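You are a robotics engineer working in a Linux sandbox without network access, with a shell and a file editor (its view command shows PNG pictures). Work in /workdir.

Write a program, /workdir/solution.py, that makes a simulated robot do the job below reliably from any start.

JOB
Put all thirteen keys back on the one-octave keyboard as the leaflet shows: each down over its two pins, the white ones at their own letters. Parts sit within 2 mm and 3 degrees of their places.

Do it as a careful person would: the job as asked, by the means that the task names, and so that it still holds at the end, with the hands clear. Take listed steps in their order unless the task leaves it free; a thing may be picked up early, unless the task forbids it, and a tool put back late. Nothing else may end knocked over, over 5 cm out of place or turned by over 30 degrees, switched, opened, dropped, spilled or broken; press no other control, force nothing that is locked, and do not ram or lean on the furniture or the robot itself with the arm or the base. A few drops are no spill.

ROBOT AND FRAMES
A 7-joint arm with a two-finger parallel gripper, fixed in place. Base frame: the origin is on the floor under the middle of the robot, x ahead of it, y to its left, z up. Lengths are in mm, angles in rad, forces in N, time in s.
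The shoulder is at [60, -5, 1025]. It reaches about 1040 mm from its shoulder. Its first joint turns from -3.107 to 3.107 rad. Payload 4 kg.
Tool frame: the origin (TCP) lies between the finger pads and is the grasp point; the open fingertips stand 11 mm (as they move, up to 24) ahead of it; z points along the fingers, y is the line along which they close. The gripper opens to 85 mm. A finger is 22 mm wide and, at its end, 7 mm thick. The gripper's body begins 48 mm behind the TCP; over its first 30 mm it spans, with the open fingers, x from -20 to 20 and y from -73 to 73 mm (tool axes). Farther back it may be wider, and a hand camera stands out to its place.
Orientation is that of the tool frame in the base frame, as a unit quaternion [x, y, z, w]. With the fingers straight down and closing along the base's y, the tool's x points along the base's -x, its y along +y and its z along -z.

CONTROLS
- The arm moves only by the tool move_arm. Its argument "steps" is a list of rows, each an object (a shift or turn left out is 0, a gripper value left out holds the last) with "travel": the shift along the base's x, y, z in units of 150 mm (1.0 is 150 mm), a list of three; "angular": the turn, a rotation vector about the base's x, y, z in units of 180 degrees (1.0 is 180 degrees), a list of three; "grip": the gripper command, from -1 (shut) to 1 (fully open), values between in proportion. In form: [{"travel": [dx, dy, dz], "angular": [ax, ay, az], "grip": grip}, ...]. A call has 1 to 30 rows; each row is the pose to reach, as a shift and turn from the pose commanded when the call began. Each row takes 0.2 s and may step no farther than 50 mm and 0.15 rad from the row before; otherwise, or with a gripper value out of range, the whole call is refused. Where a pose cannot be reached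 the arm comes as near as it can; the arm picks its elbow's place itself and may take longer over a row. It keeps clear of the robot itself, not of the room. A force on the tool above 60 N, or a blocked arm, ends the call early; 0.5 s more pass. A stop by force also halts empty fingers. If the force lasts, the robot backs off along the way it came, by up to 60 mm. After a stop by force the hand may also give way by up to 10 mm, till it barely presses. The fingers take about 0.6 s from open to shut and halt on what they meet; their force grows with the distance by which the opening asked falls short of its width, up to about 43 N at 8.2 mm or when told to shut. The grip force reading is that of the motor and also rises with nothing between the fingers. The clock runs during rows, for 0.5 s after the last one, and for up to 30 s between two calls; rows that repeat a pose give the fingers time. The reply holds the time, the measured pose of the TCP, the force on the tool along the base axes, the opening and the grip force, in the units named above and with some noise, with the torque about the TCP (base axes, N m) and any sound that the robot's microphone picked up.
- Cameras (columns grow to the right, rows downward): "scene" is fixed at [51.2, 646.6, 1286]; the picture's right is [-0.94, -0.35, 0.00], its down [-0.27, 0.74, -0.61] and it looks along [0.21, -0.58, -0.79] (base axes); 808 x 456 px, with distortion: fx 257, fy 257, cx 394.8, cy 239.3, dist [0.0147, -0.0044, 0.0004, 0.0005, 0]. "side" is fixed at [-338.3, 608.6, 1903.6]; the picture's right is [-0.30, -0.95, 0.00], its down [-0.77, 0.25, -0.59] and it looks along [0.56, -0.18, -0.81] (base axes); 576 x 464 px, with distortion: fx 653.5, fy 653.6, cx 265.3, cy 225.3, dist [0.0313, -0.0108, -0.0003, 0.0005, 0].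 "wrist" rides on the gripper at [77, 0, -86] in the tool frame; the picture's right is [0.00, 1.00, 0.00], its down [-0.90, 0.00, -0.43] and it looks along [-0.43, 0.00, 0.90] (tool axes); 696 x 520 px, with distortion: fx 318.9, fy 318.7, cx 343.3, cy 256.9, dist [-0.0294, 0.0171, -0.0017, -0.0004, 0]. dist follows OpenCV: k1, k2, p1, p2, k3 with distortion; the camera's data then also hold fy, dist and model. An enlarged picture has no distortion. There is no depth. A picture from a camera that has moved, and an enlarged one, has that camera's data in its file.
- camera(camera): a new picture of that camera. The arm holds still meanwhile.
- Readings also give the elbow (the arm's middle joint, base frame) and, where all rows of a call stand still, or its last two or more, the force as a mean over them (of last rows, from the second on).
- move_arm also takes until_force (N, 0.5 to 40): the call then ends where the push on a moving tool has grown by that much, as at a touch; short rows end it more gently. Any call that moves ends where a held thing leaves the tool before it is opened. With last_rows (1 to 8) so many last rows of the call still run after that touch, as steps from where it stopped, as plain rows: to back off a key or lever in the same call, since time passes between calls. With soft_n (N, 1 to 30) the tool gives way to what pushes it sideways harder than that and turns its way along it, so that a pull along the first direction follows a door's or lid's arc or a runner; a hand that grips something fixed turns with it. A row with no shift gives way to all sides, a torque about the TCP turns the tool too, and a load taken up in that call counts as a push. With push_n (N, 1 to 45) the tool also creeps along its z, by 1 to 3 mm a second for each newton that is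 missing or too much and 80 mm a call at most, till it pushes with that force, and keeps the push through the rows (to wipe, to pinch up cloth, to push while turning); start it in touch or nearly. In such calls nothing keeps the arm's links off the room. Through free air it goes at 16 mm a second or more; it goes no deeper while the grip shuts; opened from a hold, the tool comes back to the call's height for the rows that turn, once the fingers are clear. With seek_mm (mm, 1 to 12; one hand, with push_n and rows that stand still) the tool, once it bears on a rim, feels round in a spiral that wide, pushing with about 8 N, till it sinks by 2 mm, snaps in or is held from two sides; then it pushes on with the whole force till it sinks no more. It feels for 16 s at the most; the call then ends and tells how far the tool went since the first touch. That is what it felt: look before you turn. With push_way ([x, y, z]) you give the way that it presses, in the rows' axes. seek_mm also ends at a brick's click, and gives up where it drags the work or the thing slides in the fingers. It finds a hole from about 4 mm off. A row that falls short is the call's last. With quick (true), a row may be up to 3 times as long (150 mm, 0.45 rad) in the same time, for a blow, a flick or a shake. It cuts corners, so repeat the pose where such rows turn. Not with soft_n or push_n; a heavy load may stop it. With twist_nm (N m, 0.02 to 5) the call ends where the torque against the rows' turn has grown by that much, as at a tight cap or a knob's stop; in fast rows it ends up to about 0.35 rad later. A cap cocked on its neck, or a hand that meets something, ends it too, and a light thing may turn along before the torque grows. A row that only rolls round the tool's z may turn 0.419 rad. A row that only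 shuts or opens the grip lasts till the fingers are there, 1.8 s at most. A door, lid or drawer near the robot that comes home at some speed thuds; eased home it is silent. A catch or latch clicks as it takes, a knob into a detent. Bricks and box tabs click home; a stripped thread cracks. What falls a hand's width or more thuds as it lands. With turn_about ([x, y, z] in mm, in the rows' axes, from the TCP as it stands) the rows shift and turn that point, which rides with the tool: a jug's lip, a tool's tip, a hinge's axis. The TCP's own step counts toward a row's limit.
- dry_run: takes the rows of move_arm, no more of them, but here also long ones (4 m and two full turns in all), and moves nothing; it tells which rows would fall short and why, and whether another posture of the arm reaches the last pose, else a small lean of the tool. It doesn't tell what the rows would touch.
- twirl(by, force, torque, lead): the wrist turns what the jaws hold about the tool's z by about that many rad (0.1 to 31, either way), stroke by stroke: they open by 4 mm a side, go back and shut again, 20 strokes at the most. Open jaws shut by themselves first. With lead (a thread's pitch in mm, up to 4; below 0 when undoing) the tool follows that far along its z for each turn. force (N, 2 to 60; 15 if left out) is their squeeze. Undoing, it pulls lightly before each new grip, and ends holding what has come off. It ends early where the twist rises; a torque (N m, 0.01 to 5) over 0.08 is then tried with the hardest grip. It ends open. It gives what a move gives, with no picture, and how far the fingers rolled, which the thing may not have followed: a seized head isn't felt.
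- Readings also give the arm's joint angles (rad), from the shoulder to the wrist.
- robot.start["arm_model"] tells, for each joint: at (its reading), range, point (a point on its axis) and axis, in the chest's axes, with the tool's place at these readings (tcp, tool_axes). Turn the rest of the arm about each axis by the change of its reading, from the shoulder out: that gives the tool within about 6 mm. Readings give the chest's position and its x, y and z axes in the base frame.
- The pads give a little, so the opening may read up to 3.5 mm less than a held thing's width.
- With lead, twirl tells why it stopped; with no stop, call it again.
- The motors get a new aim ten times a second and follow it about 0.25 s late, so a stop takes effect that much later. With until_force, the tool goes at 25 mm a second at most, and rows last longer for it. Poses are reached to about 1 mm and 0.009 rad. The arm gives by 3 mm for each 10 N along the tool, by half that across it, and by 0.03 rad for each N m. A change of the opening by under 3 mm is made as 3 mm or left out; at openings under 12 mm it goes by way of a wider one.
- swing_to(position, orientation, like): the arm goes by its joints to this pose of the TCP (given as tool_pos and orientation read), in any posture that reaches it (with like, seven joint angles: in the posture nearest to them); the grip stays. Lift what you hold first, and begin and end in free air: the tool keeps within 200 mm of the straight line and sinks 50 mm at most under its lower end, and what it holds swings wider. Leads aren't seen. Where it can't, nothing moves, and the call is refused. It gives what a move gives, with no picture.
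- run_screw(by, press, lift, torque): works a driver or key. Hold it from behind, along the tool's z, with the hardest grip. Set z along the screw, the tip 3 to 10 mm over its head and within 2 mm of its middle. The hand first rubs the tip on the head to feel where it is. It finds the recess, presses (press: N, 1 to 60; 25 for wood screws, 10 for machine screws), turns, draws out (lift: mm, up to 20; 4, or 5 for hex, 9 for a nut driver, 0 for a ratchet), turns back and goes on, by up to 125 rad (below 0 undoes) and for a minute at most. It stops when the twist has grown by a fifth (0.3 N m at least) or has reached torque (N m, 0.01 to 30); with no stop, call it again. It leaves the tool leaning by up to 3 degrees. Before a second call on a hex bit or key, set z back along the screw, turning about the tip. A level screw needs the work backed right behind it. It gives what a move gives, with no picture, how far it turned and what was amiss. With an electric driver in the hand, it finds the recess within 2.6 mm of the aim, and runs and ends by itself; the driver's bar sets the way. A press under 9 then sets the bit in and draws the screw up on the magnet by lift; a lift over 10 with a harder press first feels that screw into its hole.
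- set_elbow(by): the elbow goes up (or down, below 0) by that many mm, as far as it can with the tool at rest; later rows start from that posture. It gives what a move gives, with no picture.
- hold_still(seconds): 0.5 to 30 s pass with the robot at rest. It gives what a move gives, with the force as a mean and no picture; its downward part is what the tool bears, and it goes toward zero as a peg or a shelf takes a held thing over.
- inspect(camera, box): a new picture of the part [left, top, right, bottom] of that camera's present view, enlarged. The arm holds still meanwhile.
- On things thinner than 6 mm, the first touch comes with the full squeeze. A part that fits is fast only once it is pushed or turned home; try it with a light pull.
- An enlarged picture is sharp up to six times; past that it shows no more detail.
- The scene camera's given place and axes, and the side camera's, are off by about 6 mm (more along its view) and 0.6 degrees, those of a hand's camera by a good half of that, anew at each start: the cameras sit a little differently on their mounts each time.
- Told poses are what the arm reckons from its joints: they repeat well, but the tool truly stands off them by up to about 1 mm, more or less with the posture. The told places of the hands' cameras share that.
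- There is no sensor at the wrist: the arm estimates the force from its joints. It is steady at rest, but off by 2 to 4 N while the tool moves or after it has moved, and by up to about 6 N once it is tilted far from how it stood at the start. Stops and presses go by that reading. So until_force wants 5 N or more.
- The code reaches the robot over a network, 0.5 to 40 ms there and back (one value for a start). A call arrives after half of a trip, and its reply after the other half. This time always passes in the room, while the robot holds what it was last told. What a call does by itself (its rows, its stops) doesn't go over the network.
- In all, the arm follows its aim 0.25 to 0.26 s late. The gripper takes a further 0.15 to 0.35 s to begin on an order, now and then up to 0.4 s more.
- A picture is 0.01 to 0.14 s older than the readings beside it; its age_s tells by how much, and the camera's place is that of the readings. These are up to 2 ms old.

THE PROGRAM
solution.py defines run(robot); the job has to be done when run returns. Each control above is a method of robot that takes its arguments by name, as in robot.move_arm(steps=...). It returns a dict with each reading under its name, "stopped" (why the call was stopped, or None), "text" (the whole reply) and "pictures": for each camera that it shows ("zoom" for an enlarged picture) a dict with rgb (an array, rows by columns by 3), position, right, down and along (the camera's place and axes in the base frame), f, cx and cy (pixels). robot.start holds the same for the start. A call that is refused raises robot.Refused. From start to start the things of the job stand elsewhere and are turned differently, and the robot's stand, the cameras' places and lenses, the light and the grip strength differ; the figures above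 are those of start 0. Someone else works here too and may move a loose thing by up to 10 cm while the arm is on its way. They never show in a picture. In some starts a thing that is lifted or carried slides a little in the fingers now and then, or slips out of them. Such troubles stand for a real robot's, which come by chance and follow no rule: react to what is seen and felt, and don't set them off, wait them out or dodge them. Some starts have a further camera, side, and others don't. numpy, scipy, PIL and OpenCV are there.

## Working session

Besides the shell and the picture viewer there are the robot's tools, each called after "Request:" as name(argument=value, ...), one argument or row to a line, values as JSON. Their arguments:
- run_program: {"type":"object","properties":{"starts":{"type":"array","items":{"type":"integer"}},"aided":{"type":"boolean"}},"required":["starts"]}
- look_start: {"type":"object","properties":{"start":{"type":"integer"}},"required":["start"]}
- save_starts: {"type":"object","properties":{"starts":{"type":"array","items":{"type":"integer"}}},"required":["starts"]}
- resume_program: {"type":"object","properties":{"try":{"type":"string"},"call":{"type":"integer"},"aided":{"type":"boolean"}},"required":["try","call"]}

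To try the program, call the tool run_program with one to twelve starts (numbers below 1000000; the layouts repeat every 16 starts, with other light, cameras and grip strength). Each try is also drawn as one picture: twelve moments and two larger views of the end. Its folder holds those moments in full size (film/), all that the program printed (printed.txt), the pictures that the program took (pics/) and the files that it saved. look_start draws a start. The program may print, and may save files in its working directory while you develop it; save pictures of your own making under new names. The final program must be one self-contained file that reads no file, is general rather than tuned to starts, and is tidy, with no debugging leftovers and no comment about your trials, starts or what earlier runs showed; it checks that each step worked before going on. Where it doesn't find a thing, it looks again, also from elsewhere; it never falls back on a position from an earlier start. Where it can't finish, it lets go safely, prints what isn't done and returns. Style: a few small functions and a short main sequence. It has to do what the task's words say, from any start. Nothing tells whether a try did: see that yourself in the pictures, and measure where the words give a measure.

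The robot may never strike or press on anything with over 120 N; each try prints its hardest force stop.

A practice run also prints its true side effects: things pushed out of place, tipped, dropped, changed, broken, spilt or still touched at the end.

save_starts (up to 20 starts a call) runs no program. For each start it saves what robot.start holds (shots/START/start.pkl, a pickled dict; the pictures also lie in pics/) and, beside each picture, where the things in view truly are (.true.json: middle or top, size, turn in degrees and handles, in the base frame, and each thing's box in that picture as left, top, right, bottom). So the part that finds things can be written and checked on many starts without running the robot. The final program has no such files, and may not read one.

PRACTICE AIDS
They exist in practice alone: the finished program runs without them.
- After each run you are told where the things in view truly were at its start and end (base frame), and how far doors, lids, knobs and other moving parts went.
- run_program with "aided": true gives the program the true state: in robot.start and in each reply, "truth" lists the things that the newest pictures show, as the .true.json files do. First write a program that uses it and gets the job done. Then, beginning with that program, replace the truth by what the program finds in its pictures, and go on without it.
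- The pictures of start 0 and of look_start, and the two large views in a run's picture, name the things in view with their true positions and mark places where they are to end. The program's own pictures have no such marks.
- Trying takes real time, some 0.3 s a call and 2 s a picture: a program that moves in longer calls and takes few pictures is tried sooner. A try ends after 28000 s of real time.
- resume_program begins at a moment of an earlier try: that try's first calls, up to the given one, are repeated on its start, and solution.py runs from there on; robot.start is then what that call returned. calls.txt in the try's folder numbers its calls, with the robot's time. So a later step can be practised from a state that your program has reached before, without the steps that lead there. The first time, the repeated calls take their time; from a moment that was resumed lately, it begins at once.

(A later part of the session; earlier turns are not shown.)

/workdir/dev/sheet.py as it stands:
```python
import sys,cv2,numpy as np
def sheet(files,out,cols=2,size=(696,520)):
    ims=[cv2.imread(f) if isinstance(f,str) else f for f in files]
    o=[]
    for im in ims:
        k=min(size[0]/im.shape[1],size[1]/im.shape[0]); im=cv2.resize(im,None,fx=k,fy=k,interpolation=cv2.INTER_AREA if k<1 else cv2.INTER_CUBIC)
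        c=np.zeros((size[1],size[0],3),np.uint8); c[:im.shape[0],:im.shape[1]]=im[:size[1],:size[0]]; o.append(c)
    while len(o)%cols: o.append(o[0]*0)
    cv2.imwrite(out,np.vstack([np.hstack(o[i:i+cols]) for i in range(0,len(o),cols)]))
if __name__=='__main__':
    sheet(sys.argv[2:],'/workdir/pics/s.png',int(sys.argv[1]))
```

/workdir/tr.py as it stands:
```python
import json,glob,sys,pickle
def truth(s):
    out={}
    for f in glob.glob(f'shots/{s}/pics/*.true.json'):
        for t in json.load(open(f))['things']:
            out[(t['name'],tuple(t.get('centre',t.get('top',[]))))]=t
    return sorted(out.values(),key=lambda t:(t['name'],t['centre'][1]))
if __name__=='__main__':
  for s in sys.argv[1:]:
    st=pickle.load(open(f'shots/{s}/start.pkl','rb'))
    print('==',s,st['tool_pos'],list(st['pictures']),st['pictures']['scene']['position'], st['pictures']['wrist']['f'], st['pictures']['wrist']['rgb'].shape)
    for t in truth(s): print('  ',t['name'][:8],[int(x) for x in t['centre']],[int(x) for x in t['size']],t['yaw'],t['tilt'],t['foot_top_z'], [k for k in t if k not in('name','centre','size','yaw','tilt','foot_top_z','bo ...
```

View /workdir/pics/s.png

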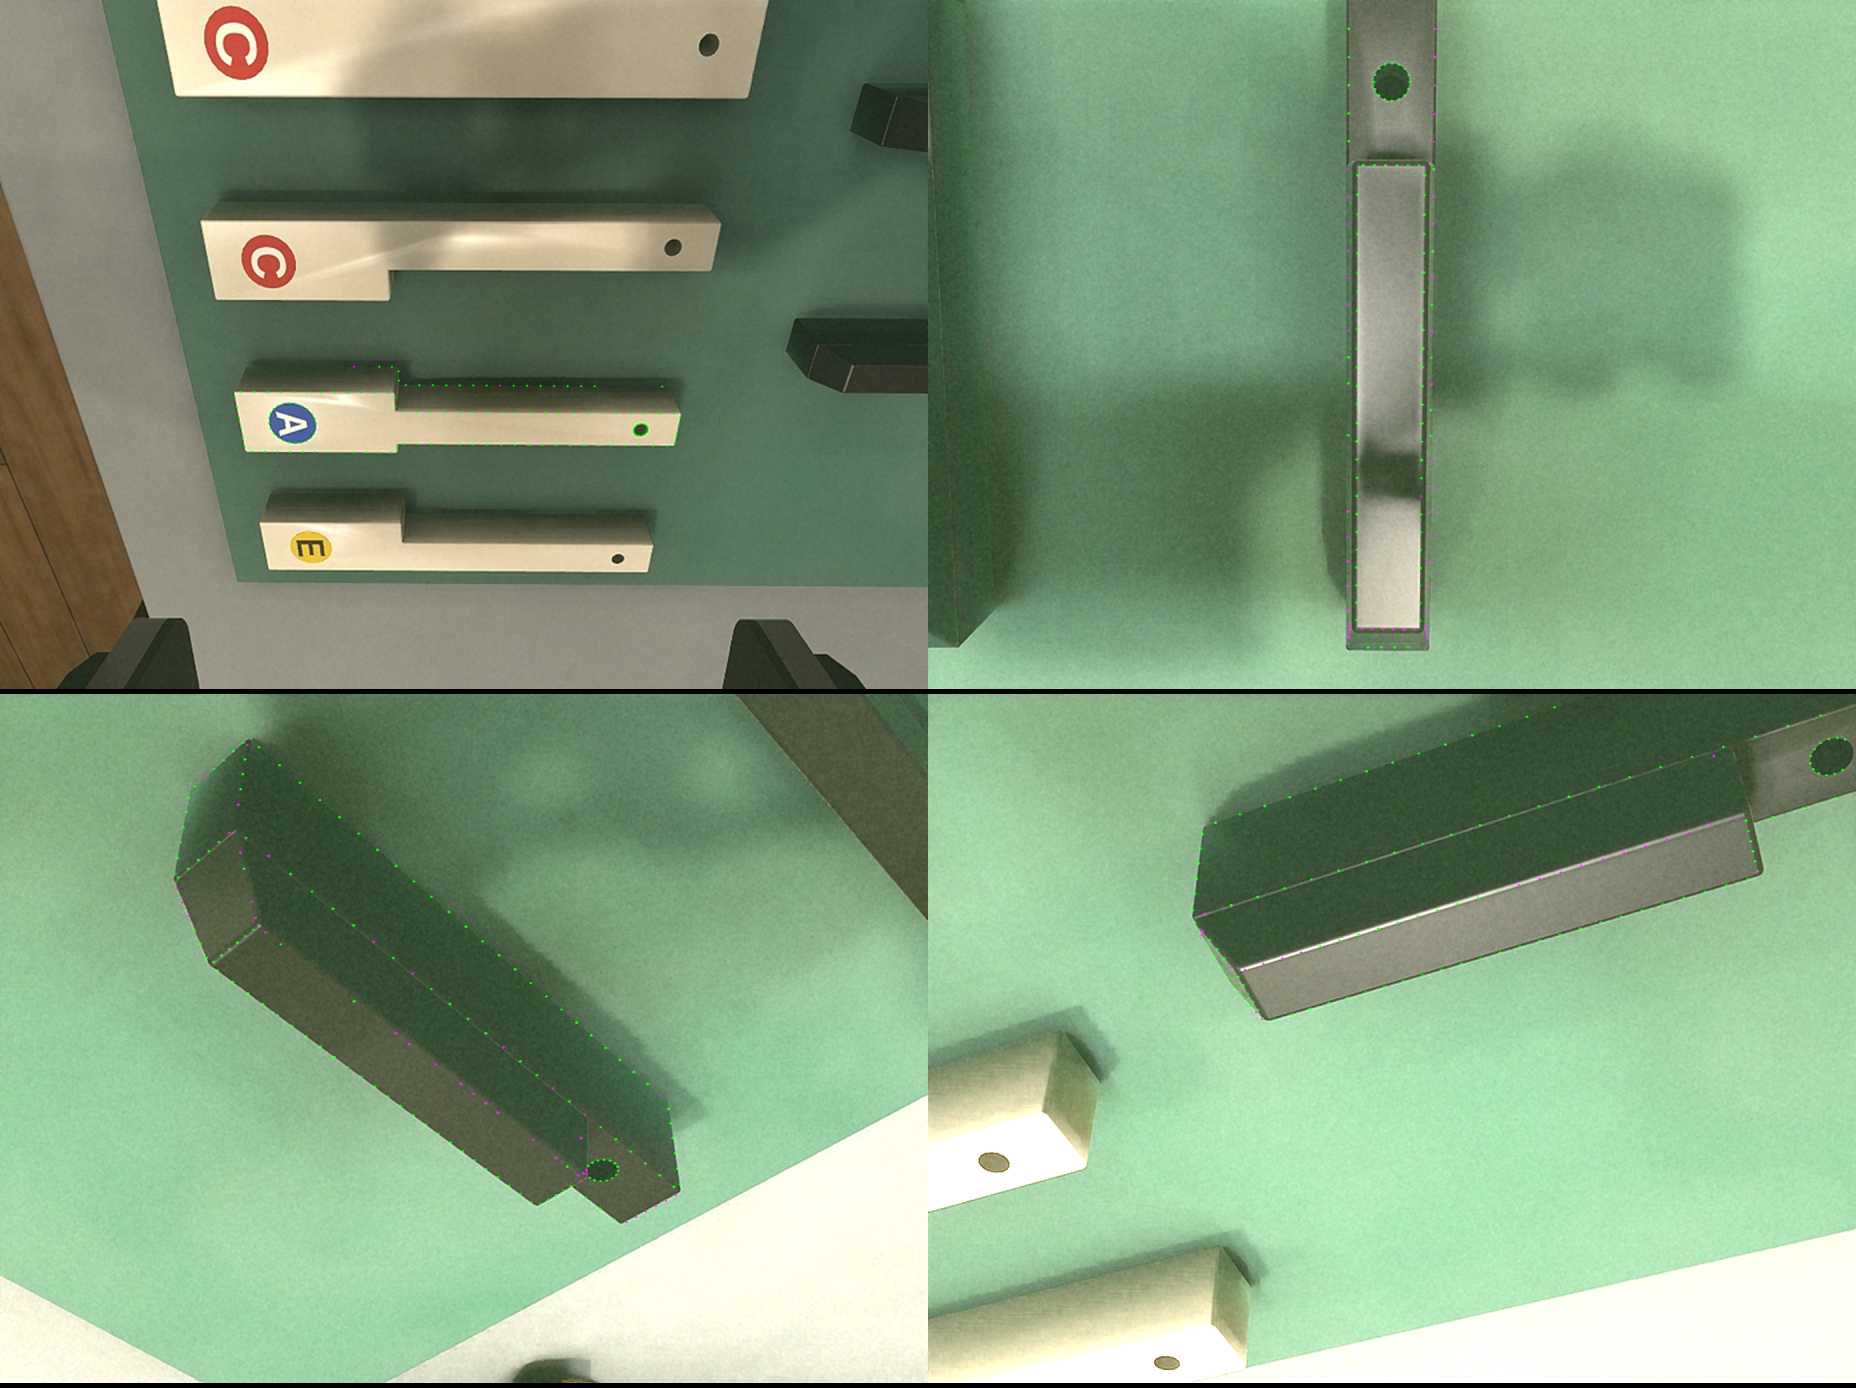

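```bash
cd /workdir; df -h . | tail -1; du -sh runs/004*; mkdir -p src; cat > src/a_parts.py <<'E'
"""Puts the thirteen keys back on the one-octave keyboard, in the leaflet's order.

Parts are located by fitting their edges to the hand camera's pictures.
Poses are 4 x 4 matrices; lengths are in mm and angles in rad.
"""
from dataclasses import dataclass
from itertools import product

import cv2
import numpy as np
from numpy.linalg import inv, norm
from scipy.optimize import least_squares
from scipy.spatial import ConvexHull
from scipy.spatial.transform import Rotation

X, Y, Z = np.eye(3)


# ---------------------------------------------------------------- poses

def pose(shift=(0, 0, 0), turn=(0, 0, 0)):
    out = np.eye(4)
    out[:3, :3] = Rotation.from_rotvec(turn).as_matrix()
    out[:3, 3] = shift
    return out


def apply(at, points):
    return np.asarray(points) @ at[:3, :3].T + at[:3, 3]


def offset(a, b):
    """The shift and turn from pose a to pose b, in a's axes."""
    step = inv(a) @ b
    return np.r_[step[:3, 3], Rotation.from_matrix(step[:3, :3]).as_rotvec()]


def unit(v):
    return v / np.maximum(norm(v, axis=-1, keepdims=True), 1e-9)


def wrap(angle):
    return (angle + np.pi) % (2 * np.pi) - np.pi


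def bearing(v):
    return np.arctan2(v[1], v[0])


def swing(a, b):
    """The shortest turn from direction a to direction b."""
    axis = np.cross(a, b)
    return unit(axis) * np.arctan2(norm(axis), a @ b)


# ---------------------------------------------------------------- the parts' shapes

# The chassis frame: origin under its middle, x from low to high notes, y toward the letters.
BED, FRONT_PIN_TOP, REAR_PIN_TOP = 20.0, 30.5, 36.0
REAR_PIN_Y, WHITE_PIN_Y, BLACK_PIN_Y = 40.0, -63.0, -18.0
NOTES = ("C", "C#", "D", "D#", "E", "F", "F#", "G", "G#", "A", "A#", "B", "high C")
WHITES = [note for note in NOTES if "#" not in note]
BLACKS = [note for note in NOTES if "#" in note]
TAIL_X = dict(zip(NOTES, (-86.75, -72.75, -58.75, -44.75, -30.75, -16.82, -3.38,
                          10.06, 23.5, 36.94, 50.38, 63.82, 82.25)))
HEAD_X = dict(zip(WHITES, (np.arange(8) - 3.5) * 23.5))
TAIL_WIDTH = dict(zip(WHITES, (13.3, 13.3, 13.3, 12.15, 12.15, 12.15, 12.15, 22.3)))
LETTER_HUE = dict(zip(WHITES, (0, 24, 52, 118, 182, 224, 282, 0)))

# A point on an edge: its direction, the normals and tones of the faces to its left and right,
# and, for the outline of a pin, the pin's radius.
EDGE = np.dtype([("at", float, 3), ("along", float, 3), ("faces", float, (2, 3)),
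                 ("tones", float, 2), ("radius", float)])


@dataclass
class Shape:
    edges: np.ndarray
    solids: list  # convex pieces, as the planes that bound them


def solid(points):
    return np.unique(ConvexHull(np.array(list(points))).equations.round(6), axis=0)


def block(xs, ys, zs):
    return solid(product(xs, ys, zs))


def moved(solids, at):
    back = inv(at)
    return [planes @ back for planes in solids]


def line(a, b, faces, tones, radius=0.0):
    a, b = np.array(a, float), np.array(b, float)
    count = int(1.8 * np.sqrt(max(norm(b - a) - 1.5, 0)))
    return np.array([(a + (b - a) * (i + 1) / (count + 1), unit(b - a), faces, tones, radius)
                     for i in range(count)], EDGE)


def ring(centre, radius, tones, count):
    spokes = [np.cos(a) * X + np.sin(a) * Y for a in np.arange(count) * 2 * np.pi / count]
    return np.array([(centre + radius * s, np.cross(Z, s), (Z, Z), tones, 0) for s in spokes], EDGE)


def prism(foot, top, tone):
    """The edges between two level outlines that run anticlockwise."""
    count = len(foot)
    walls = [unit(np.cross(foot[(i + 1) % count] - foot[i], top[i] - foot[i])) for i in range(count)]
    edges = []
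    for i, wall in enumerate(walls):
        j = (i + 1) % count
        edges += [line(top[i], top[j], (Z, wall), tone), line(foot[i], foot[j], (wall, -Z), tone)]
        if wall.any() and walls[i - 1].any():
            edges.append(line(foot[i], top[i], (walls[i - 1], wall), tone))
    return np.concatenate(edges)


def oblong(x0, x1, y0, y1, z):
    return np.array([(x0, y0, z), (x1, y0, z), (x1, y1, z), (x0, y1, z)], float)


def chassis_shapes():
    """The chassis by its rounded outline, and by its sharp marks: letter discs and pins."""
    frame = [(-124.5, 124.5, 54.5, 91.5, 33.5), (-124.5, -96, -91.5, 54, 23.5), (96, 124.5, -91.5, 54, 23.5)]
    solids = [block(b[:2], b[2:4], (0, b[4])) for b in frame] + [block((-96, 96), (-90, 55), (0, BED))]
    outline = [prism(oblong(*b[:4], 0), oblong(*b), 0) for b in frame]
    marks = [ring((x, 72, 34.6), 7.5, (1, 0), 24) for x in HEAD_X.values()]
    pins = [(x, REAR_PIN_Y, REAR_PIN_TOP) for x in TAIL_X.values()]
    pins += [(x, WHITE_PIN_Y, FRONT_PIN_TOP) for x in HEAD_X.values()]
    pins += [(TAIL_X[note], BLACK_PIN_Y, FRONT_PIN_TOP) for note in BLACKS]
    for x, y, top in pins:
        ends = (x, y, BED), (x, y, top - 4)
        marks += [line(*ends, (Z, Z), (0, -1), -1.96), line(*ends, (Z, Z), (-1, 0), 1.96)]
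    return Shape(np.concatenate(outline), solids), Shape(np.concatenate(marks), solids)


def white_shape(note):
    head, tail, top = HEAD_X[note] - TAIL_X[note], TAIL_WIDTH[note] / 2, 8.9
    left, right = head - 11.15, head + 11.15
    plan = np.array([(left, -69.9), (right, -69.9), (right, -20), (tail, -20),
                     (tail, 69.9), (-tail, 69.9), (-tail, -20), (left, -20)]).round(1)
    edges = [prism(np.c_[plan, [-top] * 8], np.c_[plan, [top] * 8], 1),
             ring((head, -53, 9.25), 7.5, (0, 1), 24), ring((0, 58.05, top), 2.27, (0, 1), 16)]
    return Shape(np.concatenate(edges), [block((left, right), (-69.9, -20), (-top, top)),
                                         block((-tail, tail), (-69.9, 69.9), (-top, top))])


def black_shape():
    foot, waist = oblong(-5.65, 5.65, -43.9, 43.9, -14.9), oblong(-5.65, 5.65, -43.9, 43.9, 3.9)
    cap, crown = oblong(-5.65, 5.65, -43.9, 22, 3.9), oblong(-4.55, 4.55, -37.9, 21.7, 14.9)
    upper = prism(cap, crown, -1)
    edges = [prism(foot, waist, -1), upper[upper["at"][:, 2] > 4], ring((0, 32, 3.9), 2.3, (-2, -1), 16)]
    edges = np.concatenate(edges)
    seam = (abs(edges["at"][:, 2] - 3.9) < 0.01) & (abs(edges["at"][:, 1] + 11) < 32.8)
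    return Shape(edges[~seam], [solid([*foot, *waist]), solid([*(cap - Z), *crown])])


def fingertip_shape():
    """The open fingers' tips in the tool frame, as the hand camera sees them."""
    edges = []
    for side in (1, -1):
        corners = [(11, 49, 11), (11, 43, 11)], [(8, 42.5, 11), (-8, 42.5, 11)], [(-11, 42.5, 8), (-11, 42.5, -20)]
        edges += [line(*(np.array(ends) * (1, side, 1))[::side], (-Z, -Z), (-1, 0)) for ends in corners]
    return Shape(np.concatenate(edges), [])


def tip_ahead(opening):
    """How far the fingertips stand ahead of the TCP; they swing on an arc."""
    return np.sqrt(57.0 ** 2 - (opening / 2 - 6) ** 2) - 32.8


def gripper_solids(opening):
    tip, pad = tip_ahead(opening), opening / 2
    solids = [block((-20, 20), (-75, 75), (-80, -50))]
    for side in (1, -1):
        solids.append(block((-12, 12.5), (side * (pad - 0.6), side * (pad + 15)), (tip - 39, tip + 1)))
        solids.append(block((-19, 19), (side * (pad + 1), side * 75), (-80, tip - 46)))
        solids.append(block((-13, 13), (side * (pad + 1), side * (pad + 25)), (tip - 50, tip - 30)))
    return solids


OUTLINE, MARKS = chassis_shapes()
FINGERTIPS = fingertip_shape()
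E
cat > src/b_vision.py <<'E'


# ---------------------------------------------------------------- seeing

class View:
    """A picture without distortion, with its camera's pose and the solids that block its sight."""

    def __init__(self, picture, correction=np.eye(4), blinds=()):
        self.f, self.centre = picture["f"], np.array([picture["cx"], picture["cy"]])
        self.lens = np.array([[self.f, 0, picture["cx"]], [0, self.f, picture["cy"]], [0, 0, 1]])
        rgb = np.ascontiguousarray(picture["rgb"])
        if picture.get("dist") is not None:
            rgb = cv2.undistort(rgb, self.lens, np.array(picture["dist"], float))
        self.rgb = cv2.GaussianBlur(rgb.astype(np.float32), (0, 0), 0.7)
        self.size = np.array(rgb.shape[1::-1])
        axes = Rotation.from_matrix(np.c_[picture["right"], picture["down"], picture["along"]])
        self.told = pose(picture["position"], axes.as_rotvec())
        self.at = self.told @ correction
        self.blinds = list(blinds)

    def pixels(self, points):
        seen = apply(inv(self.at), points)
        return seen[..., :2] / np.maximum(seen[..., 2:], 1) * self.f + self.centre

    def shows(self, points, solids=()):
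        pixels = self.pixels(points)
        shown = ((pixels > 4) & (pixels < self.size - 5)).all(axis=1)
        for planes in [*self.blinds, *solids]:
            height = points @ planes[:, :3].T + planes[:, 3] + 0.2
            climb = (self.at[:3, 3] - points) @ planes[:, :3].T + 1e-9
            crossing = -height / climb
            shown &= np.where(climb < 0, crossing, 0).max(axis=1) >= np.where(climb > 0, crossing, 1).min(axis=1)
        return shown

    def colours(self, pixels):
        return cv2.remap(self.rgb, pixels.astype(np.float32), None, cv2.INTER_CUBIC, borderMode=cv2.BORDER_REPLICATE)


def nearest_steps(view, pixels, normals, rises, span):
    """How far along each normal the likeliest step in colour lies, and its contrast."""
    ticks = np.arange(-np.ceil(span) - 1, np.ceil(span) + 1.1, 0.5)
    across = pixels[:, None] + ticks[:, None] * normals[:, None]
    aside = (normals[:, ::-1] * (1.5, -1.5))[:, None]
    profile = sum(view.colours(across + k * aside) for k in (-1, 0, 1)) / 3
    slope = profile[:, 2:] - profile[:, :-2]
    steep = norm(slope, axis=2)
    before, here, after = steep[:, :-2], steep[:, 1:-1], steep[:, 2:]
    contrast = here * ((here >= before) & (here > after)) / (norm(profile[:, 2:-2], axis=2) + 40)
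    expected = np.where(slope[:, 1:-1].sum(axis=2) * rises[:, None] < 0, 0.25, 1)
    best = np.arange(len(pixels)), (contrast * expected * np.exp(-(ticks[2:-2] / span) ** 2)).argmax(axis=1)
    fine = 0.25 * (before - after)[best] / np.minimum((before - 2 * here + after)[best], -1e-6)
    return ticks[2:-2][best[1]] + fine.clip(-0.5, 0.5), contrast[best]


def match_edges(view, shape, at, span, solids):
    """For each edge point in sight: its miss in pixels, how it moves with the pose, and its weight."""
    edges, eye = shape.edges, apply(inv(at), view.at[:3, 3])
    sight = unit(eye - edges["at"])
    right = np.cross(edges["along"], sight)
    points = edges["at"] + unit(right) * edges["radius"][:, None]
    facing = (edges["faces"] * sight[:, None]).sum(axis=2) > 0.03
    light = facing * (edges["tones"] + 0.5 * (edges["faces"] @ at[2, :3]) * (edges["tones"] != 0))
    used = facing.any(axis=1) & (norm(right, axis=1) > 0.2)
    used &= view.shows(apply(at, points), [*moved(shape.solids, at), *solids])
    if not used.any():
        return np.zeros(0), np.zeros((0, 6)), np.zeros(0)
    points, rises = points[used], np.round(2 * (light[used, 1] - light[used, 0]))
    pixels = view.pixels(apply(at, points))
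    flow = np.stack([view.pixels(apply(at, points + 0.01 * axis)) - pixels for axis in (X, Y, Z)], axis=2) / 0.01
    normals = unit(np.einsum("nij,nj->ni", flow, edges["along"][used]))[:, ::-1] * (-1, 1)
    misses, contrast = nearest_steps(view, pixels, normals, rises, span)
    pull = np.einsum("ni,nij->nj", normals, flow)
    return misses, np.c_[pull, np.cross(points, pull)], ((contrast - 0.015) / 0.03).clip(0, 1)


def fit(views, shape, guess, error, freedom, solids=()):
    """Refines a pose that is up to error mm off; freedom is its spread along and about its axes.

    Returns the pose and the share of the edges in sight that the pictures bear out.
    """
    at, stiffness = guess, 1 / np.square(freedom)
    scales = [view.f / norm(view.at[:3, 3] - guess[:3, 3]) for view in views]
    for reach in error * np.array([1, 1, 0.6, 0.35, 0.2, 0.1, 0]):
        spans = [max(reach * scale, 2.5) for scale in scales]
        matches = [match_edges(view, shape, at, span, solids) for view, span in zip(views, spans)]
        misses, slopes, weights = map(np.concatenate, zip(*matches))
        if len(misses) < 25:
            return guess, 0.0
        step, drift = np.zeros(6), offset(guess, at)
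        for slack in max(spans) * np.array([1, 0.5, 0.25, 0.15, 0.15]):
            trust = weights / (slack ** 2 + (misses - slopes @ step) ** 2) / 4
            step = np.linalg.solve((slopes.T * trust) @ slopes + np.diag(stiffness),
                                   (slopes.T * trust) @ misses - stiffness * drift)
        at = at @ pose(step[:3], step[3:])
    return at, np.mean(weights * (abs(misses - slopes @ step) < max(0.7, 0.3 * max(scales))))


def best_spots(view, feature, height, inside, outside, cell, turns, count):
    """Level poses at which a feature is high in the inside boxes and low in the outside ones.

    Boxes are (x, y, width, length) on the plane at that height. Returns (contrast, pose), best first.
    """
    eye, look = view.at[:3, 3], view.at[:3, 2]
    half = int(min(1.25 * (eye[2] - height), 900) / cell)
    middle = eye + look * (height - eye[2]) / min(look[2], -0.5)
    grid = np.array([[cell, 0, -half * cell], [0, cell, -half * cell], [0, 0, 0], [0, 0, 1]])
    found = []
    for turn in turns:
        plane = pose((*middle[:2], height), turn * Z)
        plan = cv2.warpPerspective(feature, view.lens @ (inv(view.at) @ plane @ grid)[:3], (2 * half, 2 * half),
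                                   flags=cv2.INTER_LINEAR | cv2.WARP_INVERSE_MAP, borderMode=cv2.BORDER_REPLICATE)
        high, low = ([np.roll(cv2.blur(plan, (int(w / cell) | 1, int(l / cell) | 1)),
                              (-round(y / cell), -round(x / cell)), (0, 1)) for x, y, w, l in boxes]
                     for boxes in (inside, outside))
        contrast = (np.min(high, axis=0) + np.mean(high, axis=0) - np.max(low, axis=0) - np.mean(low, axis=0)) / 2
        rows, columns = np.nonzero((contrast == cv2.dilate(contrast, np.ones((9, 9)))) & (contrast > 0.05))
        points = apply(plane, np.c_[columns - half, rows - half, 0 * rows] * cell)
        shown = view.shows(points)
        found += [(value, point, turn) for value, point in zip(contrast[rows, columns][shown], points[shown])]
    spots = []
    for value, point, turn in sorted(found, key=lambda spot: -spot[0]):
        if len(spots) < count and all(norm(point - at[:3, 3]) > 25 for _, at in spots):
            spots.append((value, pose(point, turn * Z)))
    return spots


def spot_chassis(view, heights):
    """The best match for the chassis' red frame, as (contrast, rough pose)."""
    red, green, blue = np.log(view.rgb + 10).transpose(2, 0, 1)
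    redness = (2.5 * (red - green - abs(green - blue))).clip(0, 1)
    inside = [(-110, -20, 22, 135), (110, -20, 22, 135), (-70, 73, 105, 32), (70, 73, 105, 32)]
    outside = [(0, -25, 165, 120), (-142, 0, 20, 180), (142, 0, 20, 180), (0, 112, 240, 20), (0, -108, 240, 20)]
    spots = [spot for height in heights if height < view.at[2, 3] - 150
             for spot in best_spots(view, redness, height + 25, inside, outside, 7, np.arange(48) * np.pi / 24, 1)]
    contrast, at = max(spots, key=lambda spot: spot[0], default=(0, np.eye(4)))
    return contrast, at @ pose(-25 * Z)
E
cat > dev/lib.py <<'E'
import glob,json,pickle,sys,time
exec(''.join(open(f).read() for f in sorted(glob.glob('/workdir/src/[a-y]_*.py'))))
sys.path[:0]=['/workdir','/workdir/dev']
from sheet import sheet
np.set_printoptions(precision=2,suppress=True,linewidth=200)
def load(path):
    j=json.load(open(path[:-4]+'.json')); j['rgb']=cv2.imread(path)[...,::-1]; return j
def draw(view,items,k=2,gain=1):
    im=cv2.resize((view.rgb[...,::-1]*gain).clip(0,255).astype(np.uint8),None,fx=k,fy=k,interpolation=cv2.INTER_CUBIC)
    for it in items:
        shape,at=it[:2]; e=shape.edges; eye=apply(inv(at),view.at[:3,3]); s=unit(eye-e['at'])
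        P=apply(at,e['at']+unit(np.cross(e['along'],s))*e['radius'][:,None])
        ok=view.shows(P,moved(shape.solids,at)+list(it[3] if len(it)>3 else []))&((e['faces']*s[:,None]).sum(2)>0.03).any(1)
        for u in view.pixels(P[ok]): cv2.circle(im,tuple(((u*k+(k-1)/2)*16).astype(int)),8*k,(255,0,255),-1,cv2.LINE_AA,4)
        if len(it)>2: cv2.putText(im,it[2],tuple((view.pixels(at[:3,3])*k).astype(int)),0,.35*k,(0,255,255),1,cv2.LINE_AA)
    return im
def off(a,b): return offset(a,b)*[1,1,1,57.3,57.3,57.3]
E
cat > dev/t_ch.py <<'E'
from lib import *
import os; os.chdir('/workdir')
from tr import truth
for s in range(16):
    st=pickle.load(open(f'shots/{s}/start.pkl','rb')); t=[t for t in truth(s) if 'chassis' in t['name']][0]
    T=pose((*t['centre'][:2],746),np.radians(t['yaw'])*Z); t0=time.time()
    for c,p in st['pictures'].items():
        v=View(p); sc,at=spot_chassis(v,range(600,951,30)); print(s,c,round(float(sc),2),off(T,at)[[0,1,2,5]].round(),end=' | ')
    print(round(time.time()-t0))
E
cd dev; python3 t_ch.py
```

```text
/dev/vda        252G  1.5G   80G   2% /
18M	runs/004_start2
0 scene 0.79 [-0.  8.  4. -0.] | 0 wrist 0.45 [ 2. -9.  4. -0.] | 0 side 0.74 [-7.  8.  4. -0.] | 2
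1 scene 0.58 [-1. -8.  4. -4.] | 1 wrist 0.75 [-5.  1.  4. -4.] | 1 side 0.74 [-6.  7.  4. -4.] | 3
2 scene 0.6 [ 37. -38.  34.  -0.] | 2 wrist 0.63 [-2. -3.  4. -0.] | 2 side 0.73 [-16.   8.   4.  -0.] | 3
3 scene 0.76 [-8.  1.  4.  1.] | 3 wrist 0.74 [-1. -1.  4.  1.] | 3 side 0.69 [-15.  15. -26.   1.] | 3
4 scene 0.55 [8. 8. 4. 1.] | 4 wrist 0.22 [-115.  937. -116.   91.] | 4 side 0.64 [-2.  7.  4.  1.] | 2
5 scene 0.63 [4. 1. 4. 1.] | 5 wrist 0.71 [6. 3. 4. 1.] | 5 side 0.77 [ 6. -0.  4.  1.] | 2
6 scene 0.6 [-52. -28.  34.  -1.] | 6 wrist 0.78 [-10.   1.   4.  -1.] | 6 side 0.67 [ 3. -5.  4. -1.] | 2
7 scene 0.62 [ 0. -2.  4.  4.] | 7 wrist 0.55 [ 5.  1.  4. -4.] | 7 side 0.81 [3. 2. 4. 4.] | 2
8 scene 0.67 [ 4.  1.  4. -0.] | 8 wrist 0.75 [ 2.  2.  4. -0.] | 8 side 0.73 [ 1. 12.  4. -0.] | 2
9 scene 0.62 [11. 16.  4.  7.] | 9 wrist 0.56 [ 19. -10.   4.  -1.] | 9 side 0.82 [-2. -3.  4. -1.] | 2
10 scene 0.78 [ 2. 20.  4. -0.] | 10 wrist 0.51 [ 0. -6.  4. -0.] | 10 side 0.77 [30.  5. 34. -0.] | 3
11 scene 0.45 [6. 5. 4. 3.] | 11 wrist 0.34 [-2.  9.  4.  3.] | 11 side 0.69 [ 3. 13.  4.  3.] | 2
12 scene 0.43 [-9. 24.  4. 15.] | 12 wrist 0.36 [ 33.  64. -56. -75.] | 12 side 0.75 [-25. -20.  34.  -0.] | 2
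13 scene 0.59 [-6.  3.  4. -0.] | 13 wrist 0.75 [-3. -3.  4. -0.] | 13 side 0.73 [30. -5. 34. -0.] | 3
14 scene 0.67 [-47. -30.  34.   1.] | 14 wrist 0.71 [-6.  4.  4.  1.] | 14 side 0.74 [-18. -15.  34.   1.] | 2
15 scene 0.82 [ 5.  9.  4. -0.] | 15 wrist 0.75 [  3. -10.   4.  -0.] | 15 side 0.77 [-33. -16.  34.  -0.] | 3
```

```bash
cd /workdir; cat > src/c_arm.py <<'E'


# ---------------------------------------------------------------- moving

class Arm:
    def __init__(self, robot):
        self.robot, self.state = robot, robot.start
        model = robot.start["arm_model"]
        shoulder, elbow, wrist = np.array(model["point"])[[1, 3, 5]]
        self.shoulder = shoulder + robot.start["chest position"]
        self.span = norm(elbow - shoulder) + norm(wrist - elbow)
        self.wrist = -norm(model["tcp"] - wrist) * Z
        self.camera = View(robot.start["pictures"]["wrist"])
        self.camera.at = inv(self.tool) @ self.camera.told
        self.correction = np.eye(4)

    @property
    def tool(self):
        return pose(self.state["tool_pos"], Rotation.from_quat(self.state["orientation"]).as_rotvec())

    @property
    def opening(self):
        return self.state["gripper_width"]

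    def outward(self, point):
        return unit((point - self.shoulder) * (1, 1, 0))

    def spare_reach(self, tool):
        return self.span - norm(apply(tool, self.wrist) - self.shoulder)

    def path(self, goal, pace):
        """Tool poses along a straight line, rolling the way that the last joint allows."""
        start = self.tool
        lean = swing(start[:3, 2], goal[:3, 2])
        roll = offset(pose(turn=lean) @ start, goal)[5]
        sweep = wrap(bearing(self.outward(goal[:3, 3])) - bearing(self.outward(start[:3, 3])))
        last_joint = self.state["joint angles"][6] - roll - sweep
        if abs(last_joint) > 3.3:
            roll += 2 * np.pi * np.sign(last_joint)
        shift = goal[:3, 3] - start[:3, 3]
        count = int(max(norm(shift) / pace, np.hypot(norm(lean), roll) / 0.14)) + 1
        return [pose(start[:3, 3] + shift * t, lean * t) @ pose(-start[:3, 3]) @ start @ pose(turn=roll * t * Z)
                for t in np.linspace(0, 1, count + 1)]

    def move(self, goal, pace=40, **options):
        """Goes to a tool pose; false if something stopped the arm."""
        path = self.path(goal, pace)
        for first in range(0, len(path) - 1, 21):
            base = path[first]
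            rows = [{"travel": ((at[:3, 3] - base[:3, 3]) / 150).tolist(),
                     "angular": (base[:3, :3] @ offset(base, at)[3:] / np.pi).tolist()}
                    for at in path[first + 1:first + 22]]
            self.state = self.robot.move_arm(steps=rows + rows[-1:], **options)
            if self.state["stopped"]:
                return False
        return True

    def grip(self, opening):
        self.state = self.robot.move_arm(steps=[{"grip": min(opening / 42.5 - 1, 1)}] * 3)

    def look(self, points=None):
        """A picture from the hand camera, enlarged round the given points."""
        low, high = np.zeros(2), self.camera.size
        if points is not None:
            pixels = self.camera.pixels(apply(inv(self.tool), points)).clip(low, high)
            size = high * np.clip(((np.ptp(pixels, axis=0) + 30) / high).max(), 0.25, 1)
            low = ((pixels.min(axis=0) + pixels.max(axis=0) - size) / 2).clip(0, high - size)
            high = low + size
        reply = self.robot.inspect(camera="wrist", box=[int(v) for v in (*low, *high)])
        return View(reply["pictures"]["zoom"], self.correction, moved(gripper_solids(self.opening), self.tool))

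    def look_down_on(self, point, distance, heading=0.0, lean=0.24):
        """Brings the camera over a point; at heading 0 it stands on the tool's far side."""
        out = self.outward(point)
        tool = pose(turn=lean * np.cross(out, Z)) @ pose(turn=(bearing(out) + heading) * Z) @ pose(turn=np.pi * X)
        tool[:3, 3] = point - apply(tool @ self.camera.at, distance * unit(Z - 0.22 * Y))
        while self.spare_reach(tool) < 20 and norm((tool[:3, 3] - self.shoulder)[:2]) > 400:
            tool[:3, 3] -= 10 * out
        self.move(tool)
E
cat > dev/rec.py <<'E'


# ---- development recorder
import pickle as _pickle
np.set_printoptions(precision=2,suppress=True,linewidth=200)
class _Rec:
    def __init__(s,r):
        s._r=r; s.start=r.start; s.Refused=r.Refused; s.n=0; s.f=open('rec.pkl','wb'); s._put('start',{},r.start)
    def _put(s,name,kw,out):
        o=dict(out); o['pictures']={c:dict(p,rgb=cv2.imencode('.png',np.ascontiguousarray(p['rgb']))[1]) for c,p in out.get('pictures',{}).items()}
        _pickle.dump((name,kw,o),s.f); s.f.flush()
    def __getattr__(s,name):
        def call(**kw):
            out=getattr(s._r,name)(**kw); s.n+=1; s._put(name,kw,out)
            extra=[l for l in out['text'].split('\n') if l.split(':')[0] not in ('clock','tool_pos','orientation','ft_force','moment','gripper_width','finger_force','joint angles','elbow',"joints allow a turn about the tool's z of",'chest position','chest axes')]
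            extra=[l for l in extra if 'mean' not in l]
            if name!='inspect' and (extra or out['stopped']): print('   #',s.n,name,out['stopped'],extra)
            return out
        return call
_run=run
def run(robot):
    global REC
    REC=_Rec(robot); _run(REC)
E
cat > dev/z_gather.py <<'E'

def run(robot):
    arm=Arm(robot)
    c,at=max((spot_chassis(View(p),range(600,951,30)) for p in robot.start['pictures'].values()),key=lambda s:s[0])
    arm.look_down_on(at[:3,3],380)
    v=arm.look(); c,at=spot_chassis(v,at[2,3]+np.arange(-48,49,12))
    at,sc=fit([v],OUTLINE,at,15,[20,20,20,.005,.005,.1]); print(sc)
    at,sc=fit([v],MARKS,at,3,[20,20,20,.01,.01,.1]); print(at[:3,3],sc)
    for h,l in ((1.5,.3),(0,.0),(0,.55),(-1.5,.3)):
        arm.look_down_on(apply(at,[0,10,25]),250,h,l); v=arm.look(apply(at,OUTLINE.edges['at']))
        a,s1=fit([v],OUTLINE,at,10,[20,20,20,.005,.005,.1]); a,sc=fit([v],MARKS,a,3,[20,20,20,.1,.1,.1]); print(offset(at,a),round(s1,2),round(sc,2),arm.state['joint angles'])
    out=arm.outward(at[:3,3]); side=np.cross(Z,out)
    for t,r in ((-290,-90),(-290,110),(290,110),(290,-90)):
        arm.look_down_on(at[:3,3]+t*side+r*out,330); arm.look()
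E
cat src/[a-c]_*.py dev/z_gather.py dev/rec.py > solution.py
```

```text
(no output)
```

Request:
run_program(
  starts=[0,4,8,11,12,14],
  aided=true,
)

```text
start 0: the program ran to its end; ended at 29 s after 18 calls; force stops 0; side effects: none; picture: runs/005_start0/film.png
truly, at the start (base frame, mm): keyboard chassis middle [530.0, 417.0, 764.0], turned -45.0 degrees; white key middle [628.0, 202.0, 755.0], turned -45.0 degrees; white key middle [315.0, 515.0, 755.0], turned -45.0 degrees; white key middle [710.0, 88.0, 755.0], turned -31.0 degrees; white key middle [197.0, 666.0, 752.0], turned 48.0 degrees; white key middle [352.0, 478.0, 755.0], turned -45.0 degrees; white key middle [665.0, 165.0, 755.0], turned -45.0 degrees; white key middle [279.0, 552.0, 755.0], turned -45.0 degrees; white key middle [591.0, 239.0, 755.0], turned -45.0 degrees; black key middle [372.0, 669.0, 761.0], turned -45.0 degrees; black key middle [414.0, 626.0, 761.0], turned -45.0 degrees; black key middle [457.0, 584.0, 761.0], turned -45.0 degrees; black key middle [708.0, 333.0, 761.0], turned -45.0 degrees; black key middle [754.0, 287.0, 761.0], turned -45.0 degrees; work mat middle [518.0, 404.0, 743.0], turned -45.0 degrees
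truly, at the end (base frame, mm): keyboard chassis middle [530.0, 417.0, 764.0], turned -45.0 degrees; white key middle [628.0, 202.0, 755.0], turned -45.0 degrees; white key middle [315.0, 515.0, 755.0], turned -45.0 degrees; white key middle [710.0, 88.0, 755.0], turned -31.0 degrees; white key middle [197.0, 666.0, 752.0], turned 48.0 degrees; white key middle [352.0, 478.0, 755.0], turned -45.0 degrees; white key middle [665.0, 165.0, 755.0], turned -45.0 degrees; white key middle [279.0, 552.0, 755.0], turned -45.0 degrees; white key middle [591.0, 239.0, 755.0], turned -45.0 degrees; black key middle [372.0, 669.0, 761.0], turned -45.0 degrees; black key middle [414.0, 626.0, 761.0], turned -45.0 degrees; black key middle [457.0, 584.0, 761.0], turned -45.0 degrees; black key middle [708.0, 333.0, 761.0], turned -45.0 degrees; black key middle [754.0, 287.0, 761.0], turned -45.0 degrees; work mat middle [518.0, 404.0, 743.0], turned -45.0 degrees
0.7717965
[530.82 418.02 744.13] 0.73239434
[-0.63 -1.03 -0.3   0.01 -0.01 -0.  ] 0.78 0.99 [0.405, 0.63, -0.461, 1.52, 0.398, 0.773, 1.241]
[ 1.04 -0.34  0.02 -0.   -0.   -0.  ] 0.7 1.0 [0.684, 0.846, -0.094, 0.941, 0.066, 1.358, -0.028]
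[ 0.84 -0.1   0.25  0.01 -0.    0.  ] 0.52 1.0 [0.696, 0.449, -0.035, 2.028, 0.133, 0.112, -0.117]
[ 1.94 -0.84 -0.03  0.01 -0.    0.  ] 0.74 0.99 [0.991, 0.59, 0.374, 1.546, -0.323, 0.75, -1.271]

start 4: the program ran to its end; ended at 31 s after 19 calls; force stops 0; side effects: none; picture: runs/005_start4/film.png
truly, at the start (base frame, mm): keyboard chassis middle [387.0, 298.0, 764.0], turned -158.0 degrees; white key middle [511.0, 101.0, 755.0], turned -44.0 degrees; white key middle [192.0, 407.0, 755.0], turned -44.0 degrees; white key middle [594.0, -15.0, 755.0], turned -11.0 degrees; white key middle [106.0, 500.0, 755.0], turned -66.0 degrees; white key middle [230.0, 371.0, 755.0], turned -44.0 degrees; white key middle [549.0, 65.0, 755.0], turned -44.0 degrees; white key middle [155.0, 443.0, 755.0], turned -44.0 degrees; white key middle [474.0, 137.0, 755.0], turned -44.0 degrees; black key middle [245.0, 562.0, 761.0], turned -44.0 degrees; black key middle [289.0, 521.0, 761.0], turned -44.0 degrees; black key middle [332.0, 479.0, 761.0], turned -44.0 degrees; black key middle [589.0, 234.0, 761.0], turned -44.0 degrees; black key middle [635.0, 189.0, 761.0], turned -44.0 degrees
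truly, at the end (base frame, mm): keyboard chassis middle [387.0, 298.0, 764.0], turned -158.0 degrees; white key middle [511.0, 101.0, 755.0], turned -44.0 degrees; white key middle [192.0, 407.0, 755.0], turned -44.0 degrees; white key middle [594.0, -15.0, 755.0], turned -11.0 degrees; white key middle [106.0, 500.0, 755.0], turned -66.0 degrees; white key middle [230.0, 371.0, 755.0], turned -44.0 degrees; white key middle [549.0, 65.0, 755.0], turned -44.0 degrees; white key middle [155.0, 443.0, 755.0], turned -44.0 degrees; white key middle [474.0, 137.0, 755.0], turned -44.0 degrees; black key middle [245.0, 562.0, 761.0], turned -44.0 degrees; black key middle [289.0, 521.0, 761.0], turned -44.0 degrees; black key middle [332.0, 479.0, 761.0], turned -44.0 degrees; black key middle [589.0, 234.0, 761.0], turned -44.0 degrees; black key middle [635.0, 189.0, 761.0], turned -44.0 degrees; work mat middle [397.0, 301.0, 743.0], turned -44.0 degrees
0.6168224
[387.13 298.43 750.26] 0.75179857
[ 2.04 -1.48 -0.26  0.    0.   -0.  ] 0.68 1.0 [0.532, 0.18, -0.119, 2.159, -0.014, 0.506, 1.593]
[-1.22 -0.39  0.18 -0.01 -0.01  0.  ] 0.54 1.0 [0.869, 0.379, 0.215, 1.778, -0.099, 0.995, 0.115]
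   # 8 move_arm None ['out of reach, approached as far as the arm can: row 4 (row 4: joint 4 at its end (1 is at the shoulder); short by 7.0 mm and 0.035 rad)']
[ 0.99  0.47  0.51 -0.   -0.01  0.  ] 0.5 0.99 [0.696, 0.086, -0.009, 2.525, -0.295, 0.024, 0.316]
[ 1.79  2.68 -1.2   0.   -0.    0.  ] 0.53 1.0 [1.361, 0.19, 0.675, 2.18, -0.248, 0.52, -1.283]

start 8: the program ran to its end; ended at 29 s after 18 calls; force stops 0; side effects: none; picture: runs/005_start8/film.png
truly, at the start (base frame, mm): keyboard chassis middle [458.0, 341.0, 764.0], turned -45.0 degrees; white key middle [556.0, 126.0, 755.0], turned -45.0 degrees; white key middle [243.0, 438.0, 755.0], turned -45.0 degrees; white key middle [630.0, 52.0, 755.0], turned -45.0 degrees; white key middle [139.0, 540.0, 754.0], turned -159.0 degrees; white key middle [280.0, 401.0, 755.0], turned -45.0 degrees; white key middle [593.0, 89.0, 755.0], turned -45.0 degrees; white key middle [207.0, 475.0, 755.0], turned -45.0 degrees; white key middle [519.0, 162.0, 755.0], turned -45.0 degrees; black key middle [259.0, 622.0, 761.0], turned 30.0 degrees; black key middle [342.0, 550.0, 761.0], turned -45.0 degrees; black key middle [385.0, 507.0, 761.0], turned -45.0 degrees; black key middle [603.0, 269.0, 761.0], turned -36.0 degrees; black key middle [666.0, 208.0, 761.0], turned 79.0 degrees; work mat middle [446.0, 328.0, 743.0], turned -45.0 degrees
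truly, at the end (base frame, mm): keyboard chassis middle [458.0, 341.0, 764.0], turned -45.0 degrees; white key middle [556.0, 126.0, 755.0], turned -45.0 degrees; white key middle [243.0, 438.0, 755.0], turned -45.0 degrees; white key middle [630.0, 52.0, 755.0], turned -45.0 degrees; white key middle [139.0, 540.0, 754.0], turned -159.0 degrees; white key middle [280.0, 401.0, 755.0], turned -45.0 degrees; white key middle [593.0, 89.0, 755.0], turned -45.0 degrees; white key middle [207.0, 475.0, 755.0], turned -45.0 degrees; white key middle [519.0, 162.0, 755.0], turned -45.0 degrees; black key middle [259.0, 622.0, 761.0], turned 30.0 degrees; black key middle [342.0, 550.0, 761.0], turned -45.0 degrees; black key middle [385.0, 507.0, 761.0], turned -45.0 degrees; black key middle [603.0, 269.0, 761.0], turned -36.0 degrees; black key middle [666.0, 208.0, 761.0], turned 79.0 degrees; work mat middle [446.0, 328.0, 743.0], turned -45.0 degrees
0.82719123
[460.36 340.89 741.47] 0.72727275
[-2.    2.32 -0.54  0.03  0.   -0.  ] 0.83 0.96 [0.194, 0.457, -0.621, 1.878, 0.449, 0.62, 1.157]
[ 0.01 -0.64  0.32  0.   -0.    0.  ] 0.68 1.0 [0.572, 0.607, -0.218, 1.428, 0.134, 1.124, -0.101]
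[ 0.37  0.84 -0.02  0.01 -0.   -0.  ] 0.53 1.0 [0.716, 0.283, 0.019, 2.344, 0.321, -0.04, -0.312]
[-1.13 -1.79 -1.28  0.02 -0.    0.  ] 0.75 0.99 [0.948, 0.382, 0.267, 1.895, -0.187, 0.583, -1.36]

start 11: the program ran to its end; ended at 29 s after 18 calls; force stops 0; side effects: none; picture: runs/005_start11/film.png
truly, at the start (base frame, mm): keyboard chassis middle [390.0, 350.0, 764.0], turned 20.0 degrees; white key middle [522.0, 167.0, 755.0], turned -45.0 degrees; white key middle [209.0, 479.0, 755.0], turned -45.0 degrees; white key middle [595.0, 20.0, 754.0], turned -128.0 degrees; white key middle [136.0, 553.0, 755.0], turned -45.0 degrees; white key middle [246.0, 443.0, 755.0], turned -45.0 degrees; white key middle [559.0, 130.0, 755.0], turned -45.0 degrees; white key middle [173.0, 516.0, 755.0], turned -45.0 degrees; white key middle [485.0, 204.0, 755.0], turned -45.0 degrees; black key middle [234.0, 647.0, 761.0], turned -21.0 degrees; black key middle [308.0, 591.0, 761.0], turned -45.0 degrees; black key middle [351.0, 549.0, 761.0], turned -45.0 degrees; black key middle [602.0, 298.0, 761.0], turned -45.0 degrees; black key middle [648.0, 252.0, 761.0], turned -45.0 degrees; work mat middle [412.0, 369.0, 743.0], turned -45.0 degrees
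truly, at the end (base frame, mm): keyboard chassis middle [390.0, 350.0, 764.0], turned 20.0 degrees; white key middle [522.0, 167.0, 755.0], turned -45.0 degrees; white key middle [209.0, 479.0, 755.0], turned -45.0 degrees; white key middle [595.0, 20.0, 754.0], turned -128.0 degrees; white key middle [136.0, 553.0, 755.0], turned -45.0 degrees; white key middle [246.0, 443.0, 755.0], turned -45.0 degrees; white key middle [559.0, 130.0, 755.0], turned -45.0 degrees; white key middle [173.0, 516.0, 755.0], turned -45.0 degrees; white key middle [485.0, 204.0, 755.0], turned -45.0 degrees; black key middle [234.0, 647.0, 761.0], turned -21.0 degrees; black key middle [308.0, 591.0, 761.0], turned -45.0 degrees; black key middle [351.0, 549.0, 761.0], turned -45.0 degrees; black key middle [602.0, 298.0, 761.0], turned -45.0 degrees; black key middle [648.0, 252.0, 761.0], turned -45.0 degrees; work mat middle [412.0, 369.0, 743.0], turned -45.0 degrees
0.56542057
[391.92 350.54 747.04] 0.7132867
[-1.88  0.8  -0.73  0.01 -0.01 -0.  ] 0.57 1.0 [0.072, 0.433, -0.932, 2.009, 0.637, 0.642, 0.956]
[ 0.45  0.19 -0.57  0.01  0.    0.  ] 0.51 1.0 [0.508, 0.539, -0.499, 1.595, 0.288, 1.082, -0.251]
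[-0.7  -0.2  -0.58  0.01  0.   -0.  ] 0.69 0.99 [0.974, 0.18, 0.175, 2.471, 0.654, -0.073, -0.646]
[-0.53 -1.41 -1.43  0.02  0.    0.  ] 0.7 0.97 [0.824, 0.276, -0.075, 2.028, 0.084, 0.538, -1.627]

start 12: the program ran to its end; ended at 28 s after 18 calls; force stops 0; side effects: none; picture: runs/005_start12/film.png
truly, at the start (base frame, mm): keyboard chassis middle [519.0, 416.0, 764.0], turned -45.0 degrees; white key middle [617.0, 201.0, 755.0], turned -45.0 degrees; white key middle [304.0, 512.0, 755.0], turned -45.0 degrees; white key middle [691.0, 128.0, 755.0], turned -45.0 degrees; white key middle [202.0, 600.0, 755.0], turned 133.0 degrees; white key middle [341.0, 476.0, 755.0], turned -45.0 degrees; white key middle [654.0, 164.0, 755.0], turned -45.0 degrees; white key middle [267.0, 549.0, 755.0], turned -45.0 degrees; white key middle [580.0, 238.0, 755.0], turned -45.0 degrees; black key middle [360.0, 667.0, 761.0], turned -45.0 degrees; black key middle [402.0, 624.0, 761.0], turned -45.0 degrees; black key middle [445.0, 582.0, 761.0], turned -45.0 degrees; black key middle [697.0, 332.0, 761.0], turned -45.0 degrees; black key middle [743.0, 286.0, 761.0], turned -45.0 degrees
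truly, at the end (base frame, mm): keyboard chassis middle [519.0, 416.0, 764.0], turned -45.0 degrees; white key middle [617.0, 201.0, 755.0], turned -45.0 degrees; white key middle [304.0, 512.0, 755.0], turned -45.0 degrees; white key middle [691.0, 128.0, 755.0], turned -45.0 degrees; white key middle [202.0, 600.0, 755.0], turned 133.0 degrees; white key middle [341.0, 476.0, 755.0], turned -45.0 degrees; white key middle [654.0, 164.0, 755.0], turned -45.0 degrees; white key middle [267.0, 549.0, 755.0], turned -45.0 degrees; white key middle [580.0, 238.0, 755.0], turned -45.0 degrees; black key middle [360.0, 667.0, 761.0], turned -45.0 degrees; black key middle [402.0, 624.0, 761.0], turned -45.0 degrees; black key middle [445.0, 582.0, 761.0], turned -45.0 degrees; black key middle [697.0, 332.0, 761.0], turned -45.0 degrees; black key middle [743.0, 286.0, 761.0], turned -45.0 degrees; work mat middle [506.0, 403.0, 743.0], turned -45.0 degrees
0.8496324
[520.64 414.45 744.27] 0.74452555
[-1.91  0.95 -0.48  0.01  0.01 -0.  ] 0.69 0.99 [0.225, 0.695, -0.778, 1.548, 0.67, 0.841, 1.033]
[ 0.11 -0.93 -1.15  0.01 -0.   -0.  ] 0.76 1.0 [0.564, 0.843, -0.393, 1.002, 0.293, 1.344, -0.169]
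[-0.78 -0.97 -1.17  0.01  0.   -0.  ] 0.54 1.0 [0.503, 0.452, -0.298, 2.046, 0.876, 0.169, -0.833]
[-1.24 -2.8  -1.32 -0.01  0.   -0.  ] 0.69 1.0 [0.634, 0.574, -0.22, 1.557, 0.208, 0.737, -1.702]

start 14: the program ran to its end; ended at 29 s after 18 calls; force stops 0; side effects: none; picture: runs/005_start14/film.png
truly, at the start (base frame, mm): keyboard chassis middle [358.0, 365.0, 764.0], turned 44.0 degrees; white key middle [522.0, 167.0, 755.0], turned -45.0 degrees; white key middle [209.0, 479.0, 755.0], turned -45.0 degrees; white key middle [633.0, 59.0, 754.0], turned -112.0 degrees; white key middle [103.0, 535.0, 755.0], turned 149.0 degrees; white key middle [246.0, 443.0, 755.0], turned -45.0 degrees; white key middle [559.0, 130.0, 755.0], turned -45.0 degrees; white key middle [173.0, 516.0, 755.0], turned -45.0 degrees; white key middle [485.0, 204.0, 755.0], turned -45.0 degrees; black key middle [227.0, 664.0, 761.0], turned 57.0 degrees; black key middle [308.0, 591.0, 761.0], turned -45.0 degrees; black key middle [351.0, 549.0, 761.0], turned -45.0 degrees; black key middle [562.0, 309.0, 761.0], turned -112.0 degrees; black key middle [648.0, 252.0, 761.0], turned -45.0 degrees; work mat middle [412.0, 369.0, 743.0], turned -45.0 degrees; leaflet middle [631.0, 559.0, 873.0], turned -50.0 degrees
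truly, at the end (base frame, mm): keyboard chassis middle [358.0, 365.0, 764.0], turned 44.0 degrees; white key middle [522.0, 167.0, 755.0], turned -45.0 degrees; white key middle [209.0, 479.0, 755.0], turned -45.0 degrees; white key middle [633.0, 59.0, 754.0], turned -112.0 degrees; white key middle [103.0, 535.0, 755.0], turned 149.0 degrees; white key middle [246.0, 443.0, 755.0], turned -45.0 degrees; white key middle [559.0, 130.0, 755.0], turned -45.0 degrees; white key middle [173.0, 516.0, 755.0], turned -45.0 degrees; white key middle [485.0, 204.0, 755.0], turned -45.0 degrees; black key middle [227.0, 664.0, 761.0], turned 57.0 degrees; black key middle [308.0, 591.0, 761.0], turned -45.0 degrees; black key middle [351.0, 549.0, 761.0], turned -45.0 degrees; black key middle [562.0, 309.0, 761.0], turned -112.0 degrees; black key middle [648.0, 252.0, 761.0], turned -45.0 degrees; work mat middle [412.0, 369.0, 743.0], turned -45.0 degrees
0.625
[358.84 368.02 745.11] 0.751938
[-2.33  3.12 -1.    0.01 -0.   -0.  ] 0.66 1.0 [0.953, 0.255, 0.14, 2.066, -0.127, 0.531, 1.703]
[-0.81  0.3  -0.81  0.    0.    0.  ] 0.61 1.0 [1.285, 0.487, 0.55, 1.677, -0.278, 1.052, 0.269]
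[-0.1   0.35  0.84  0.01 -0.   -0.  ] 0.6 1.0 [0.78, 0.178, -0.124, 2.503, -0.066, -0.089, 0.091]
[-2.44 -1.89 -1.1   0.02  0.    0.  ] 0.74 1.0 [1.492, 0.29, 0.656, 2.079, -0.354, 0.559, -1.178]
```

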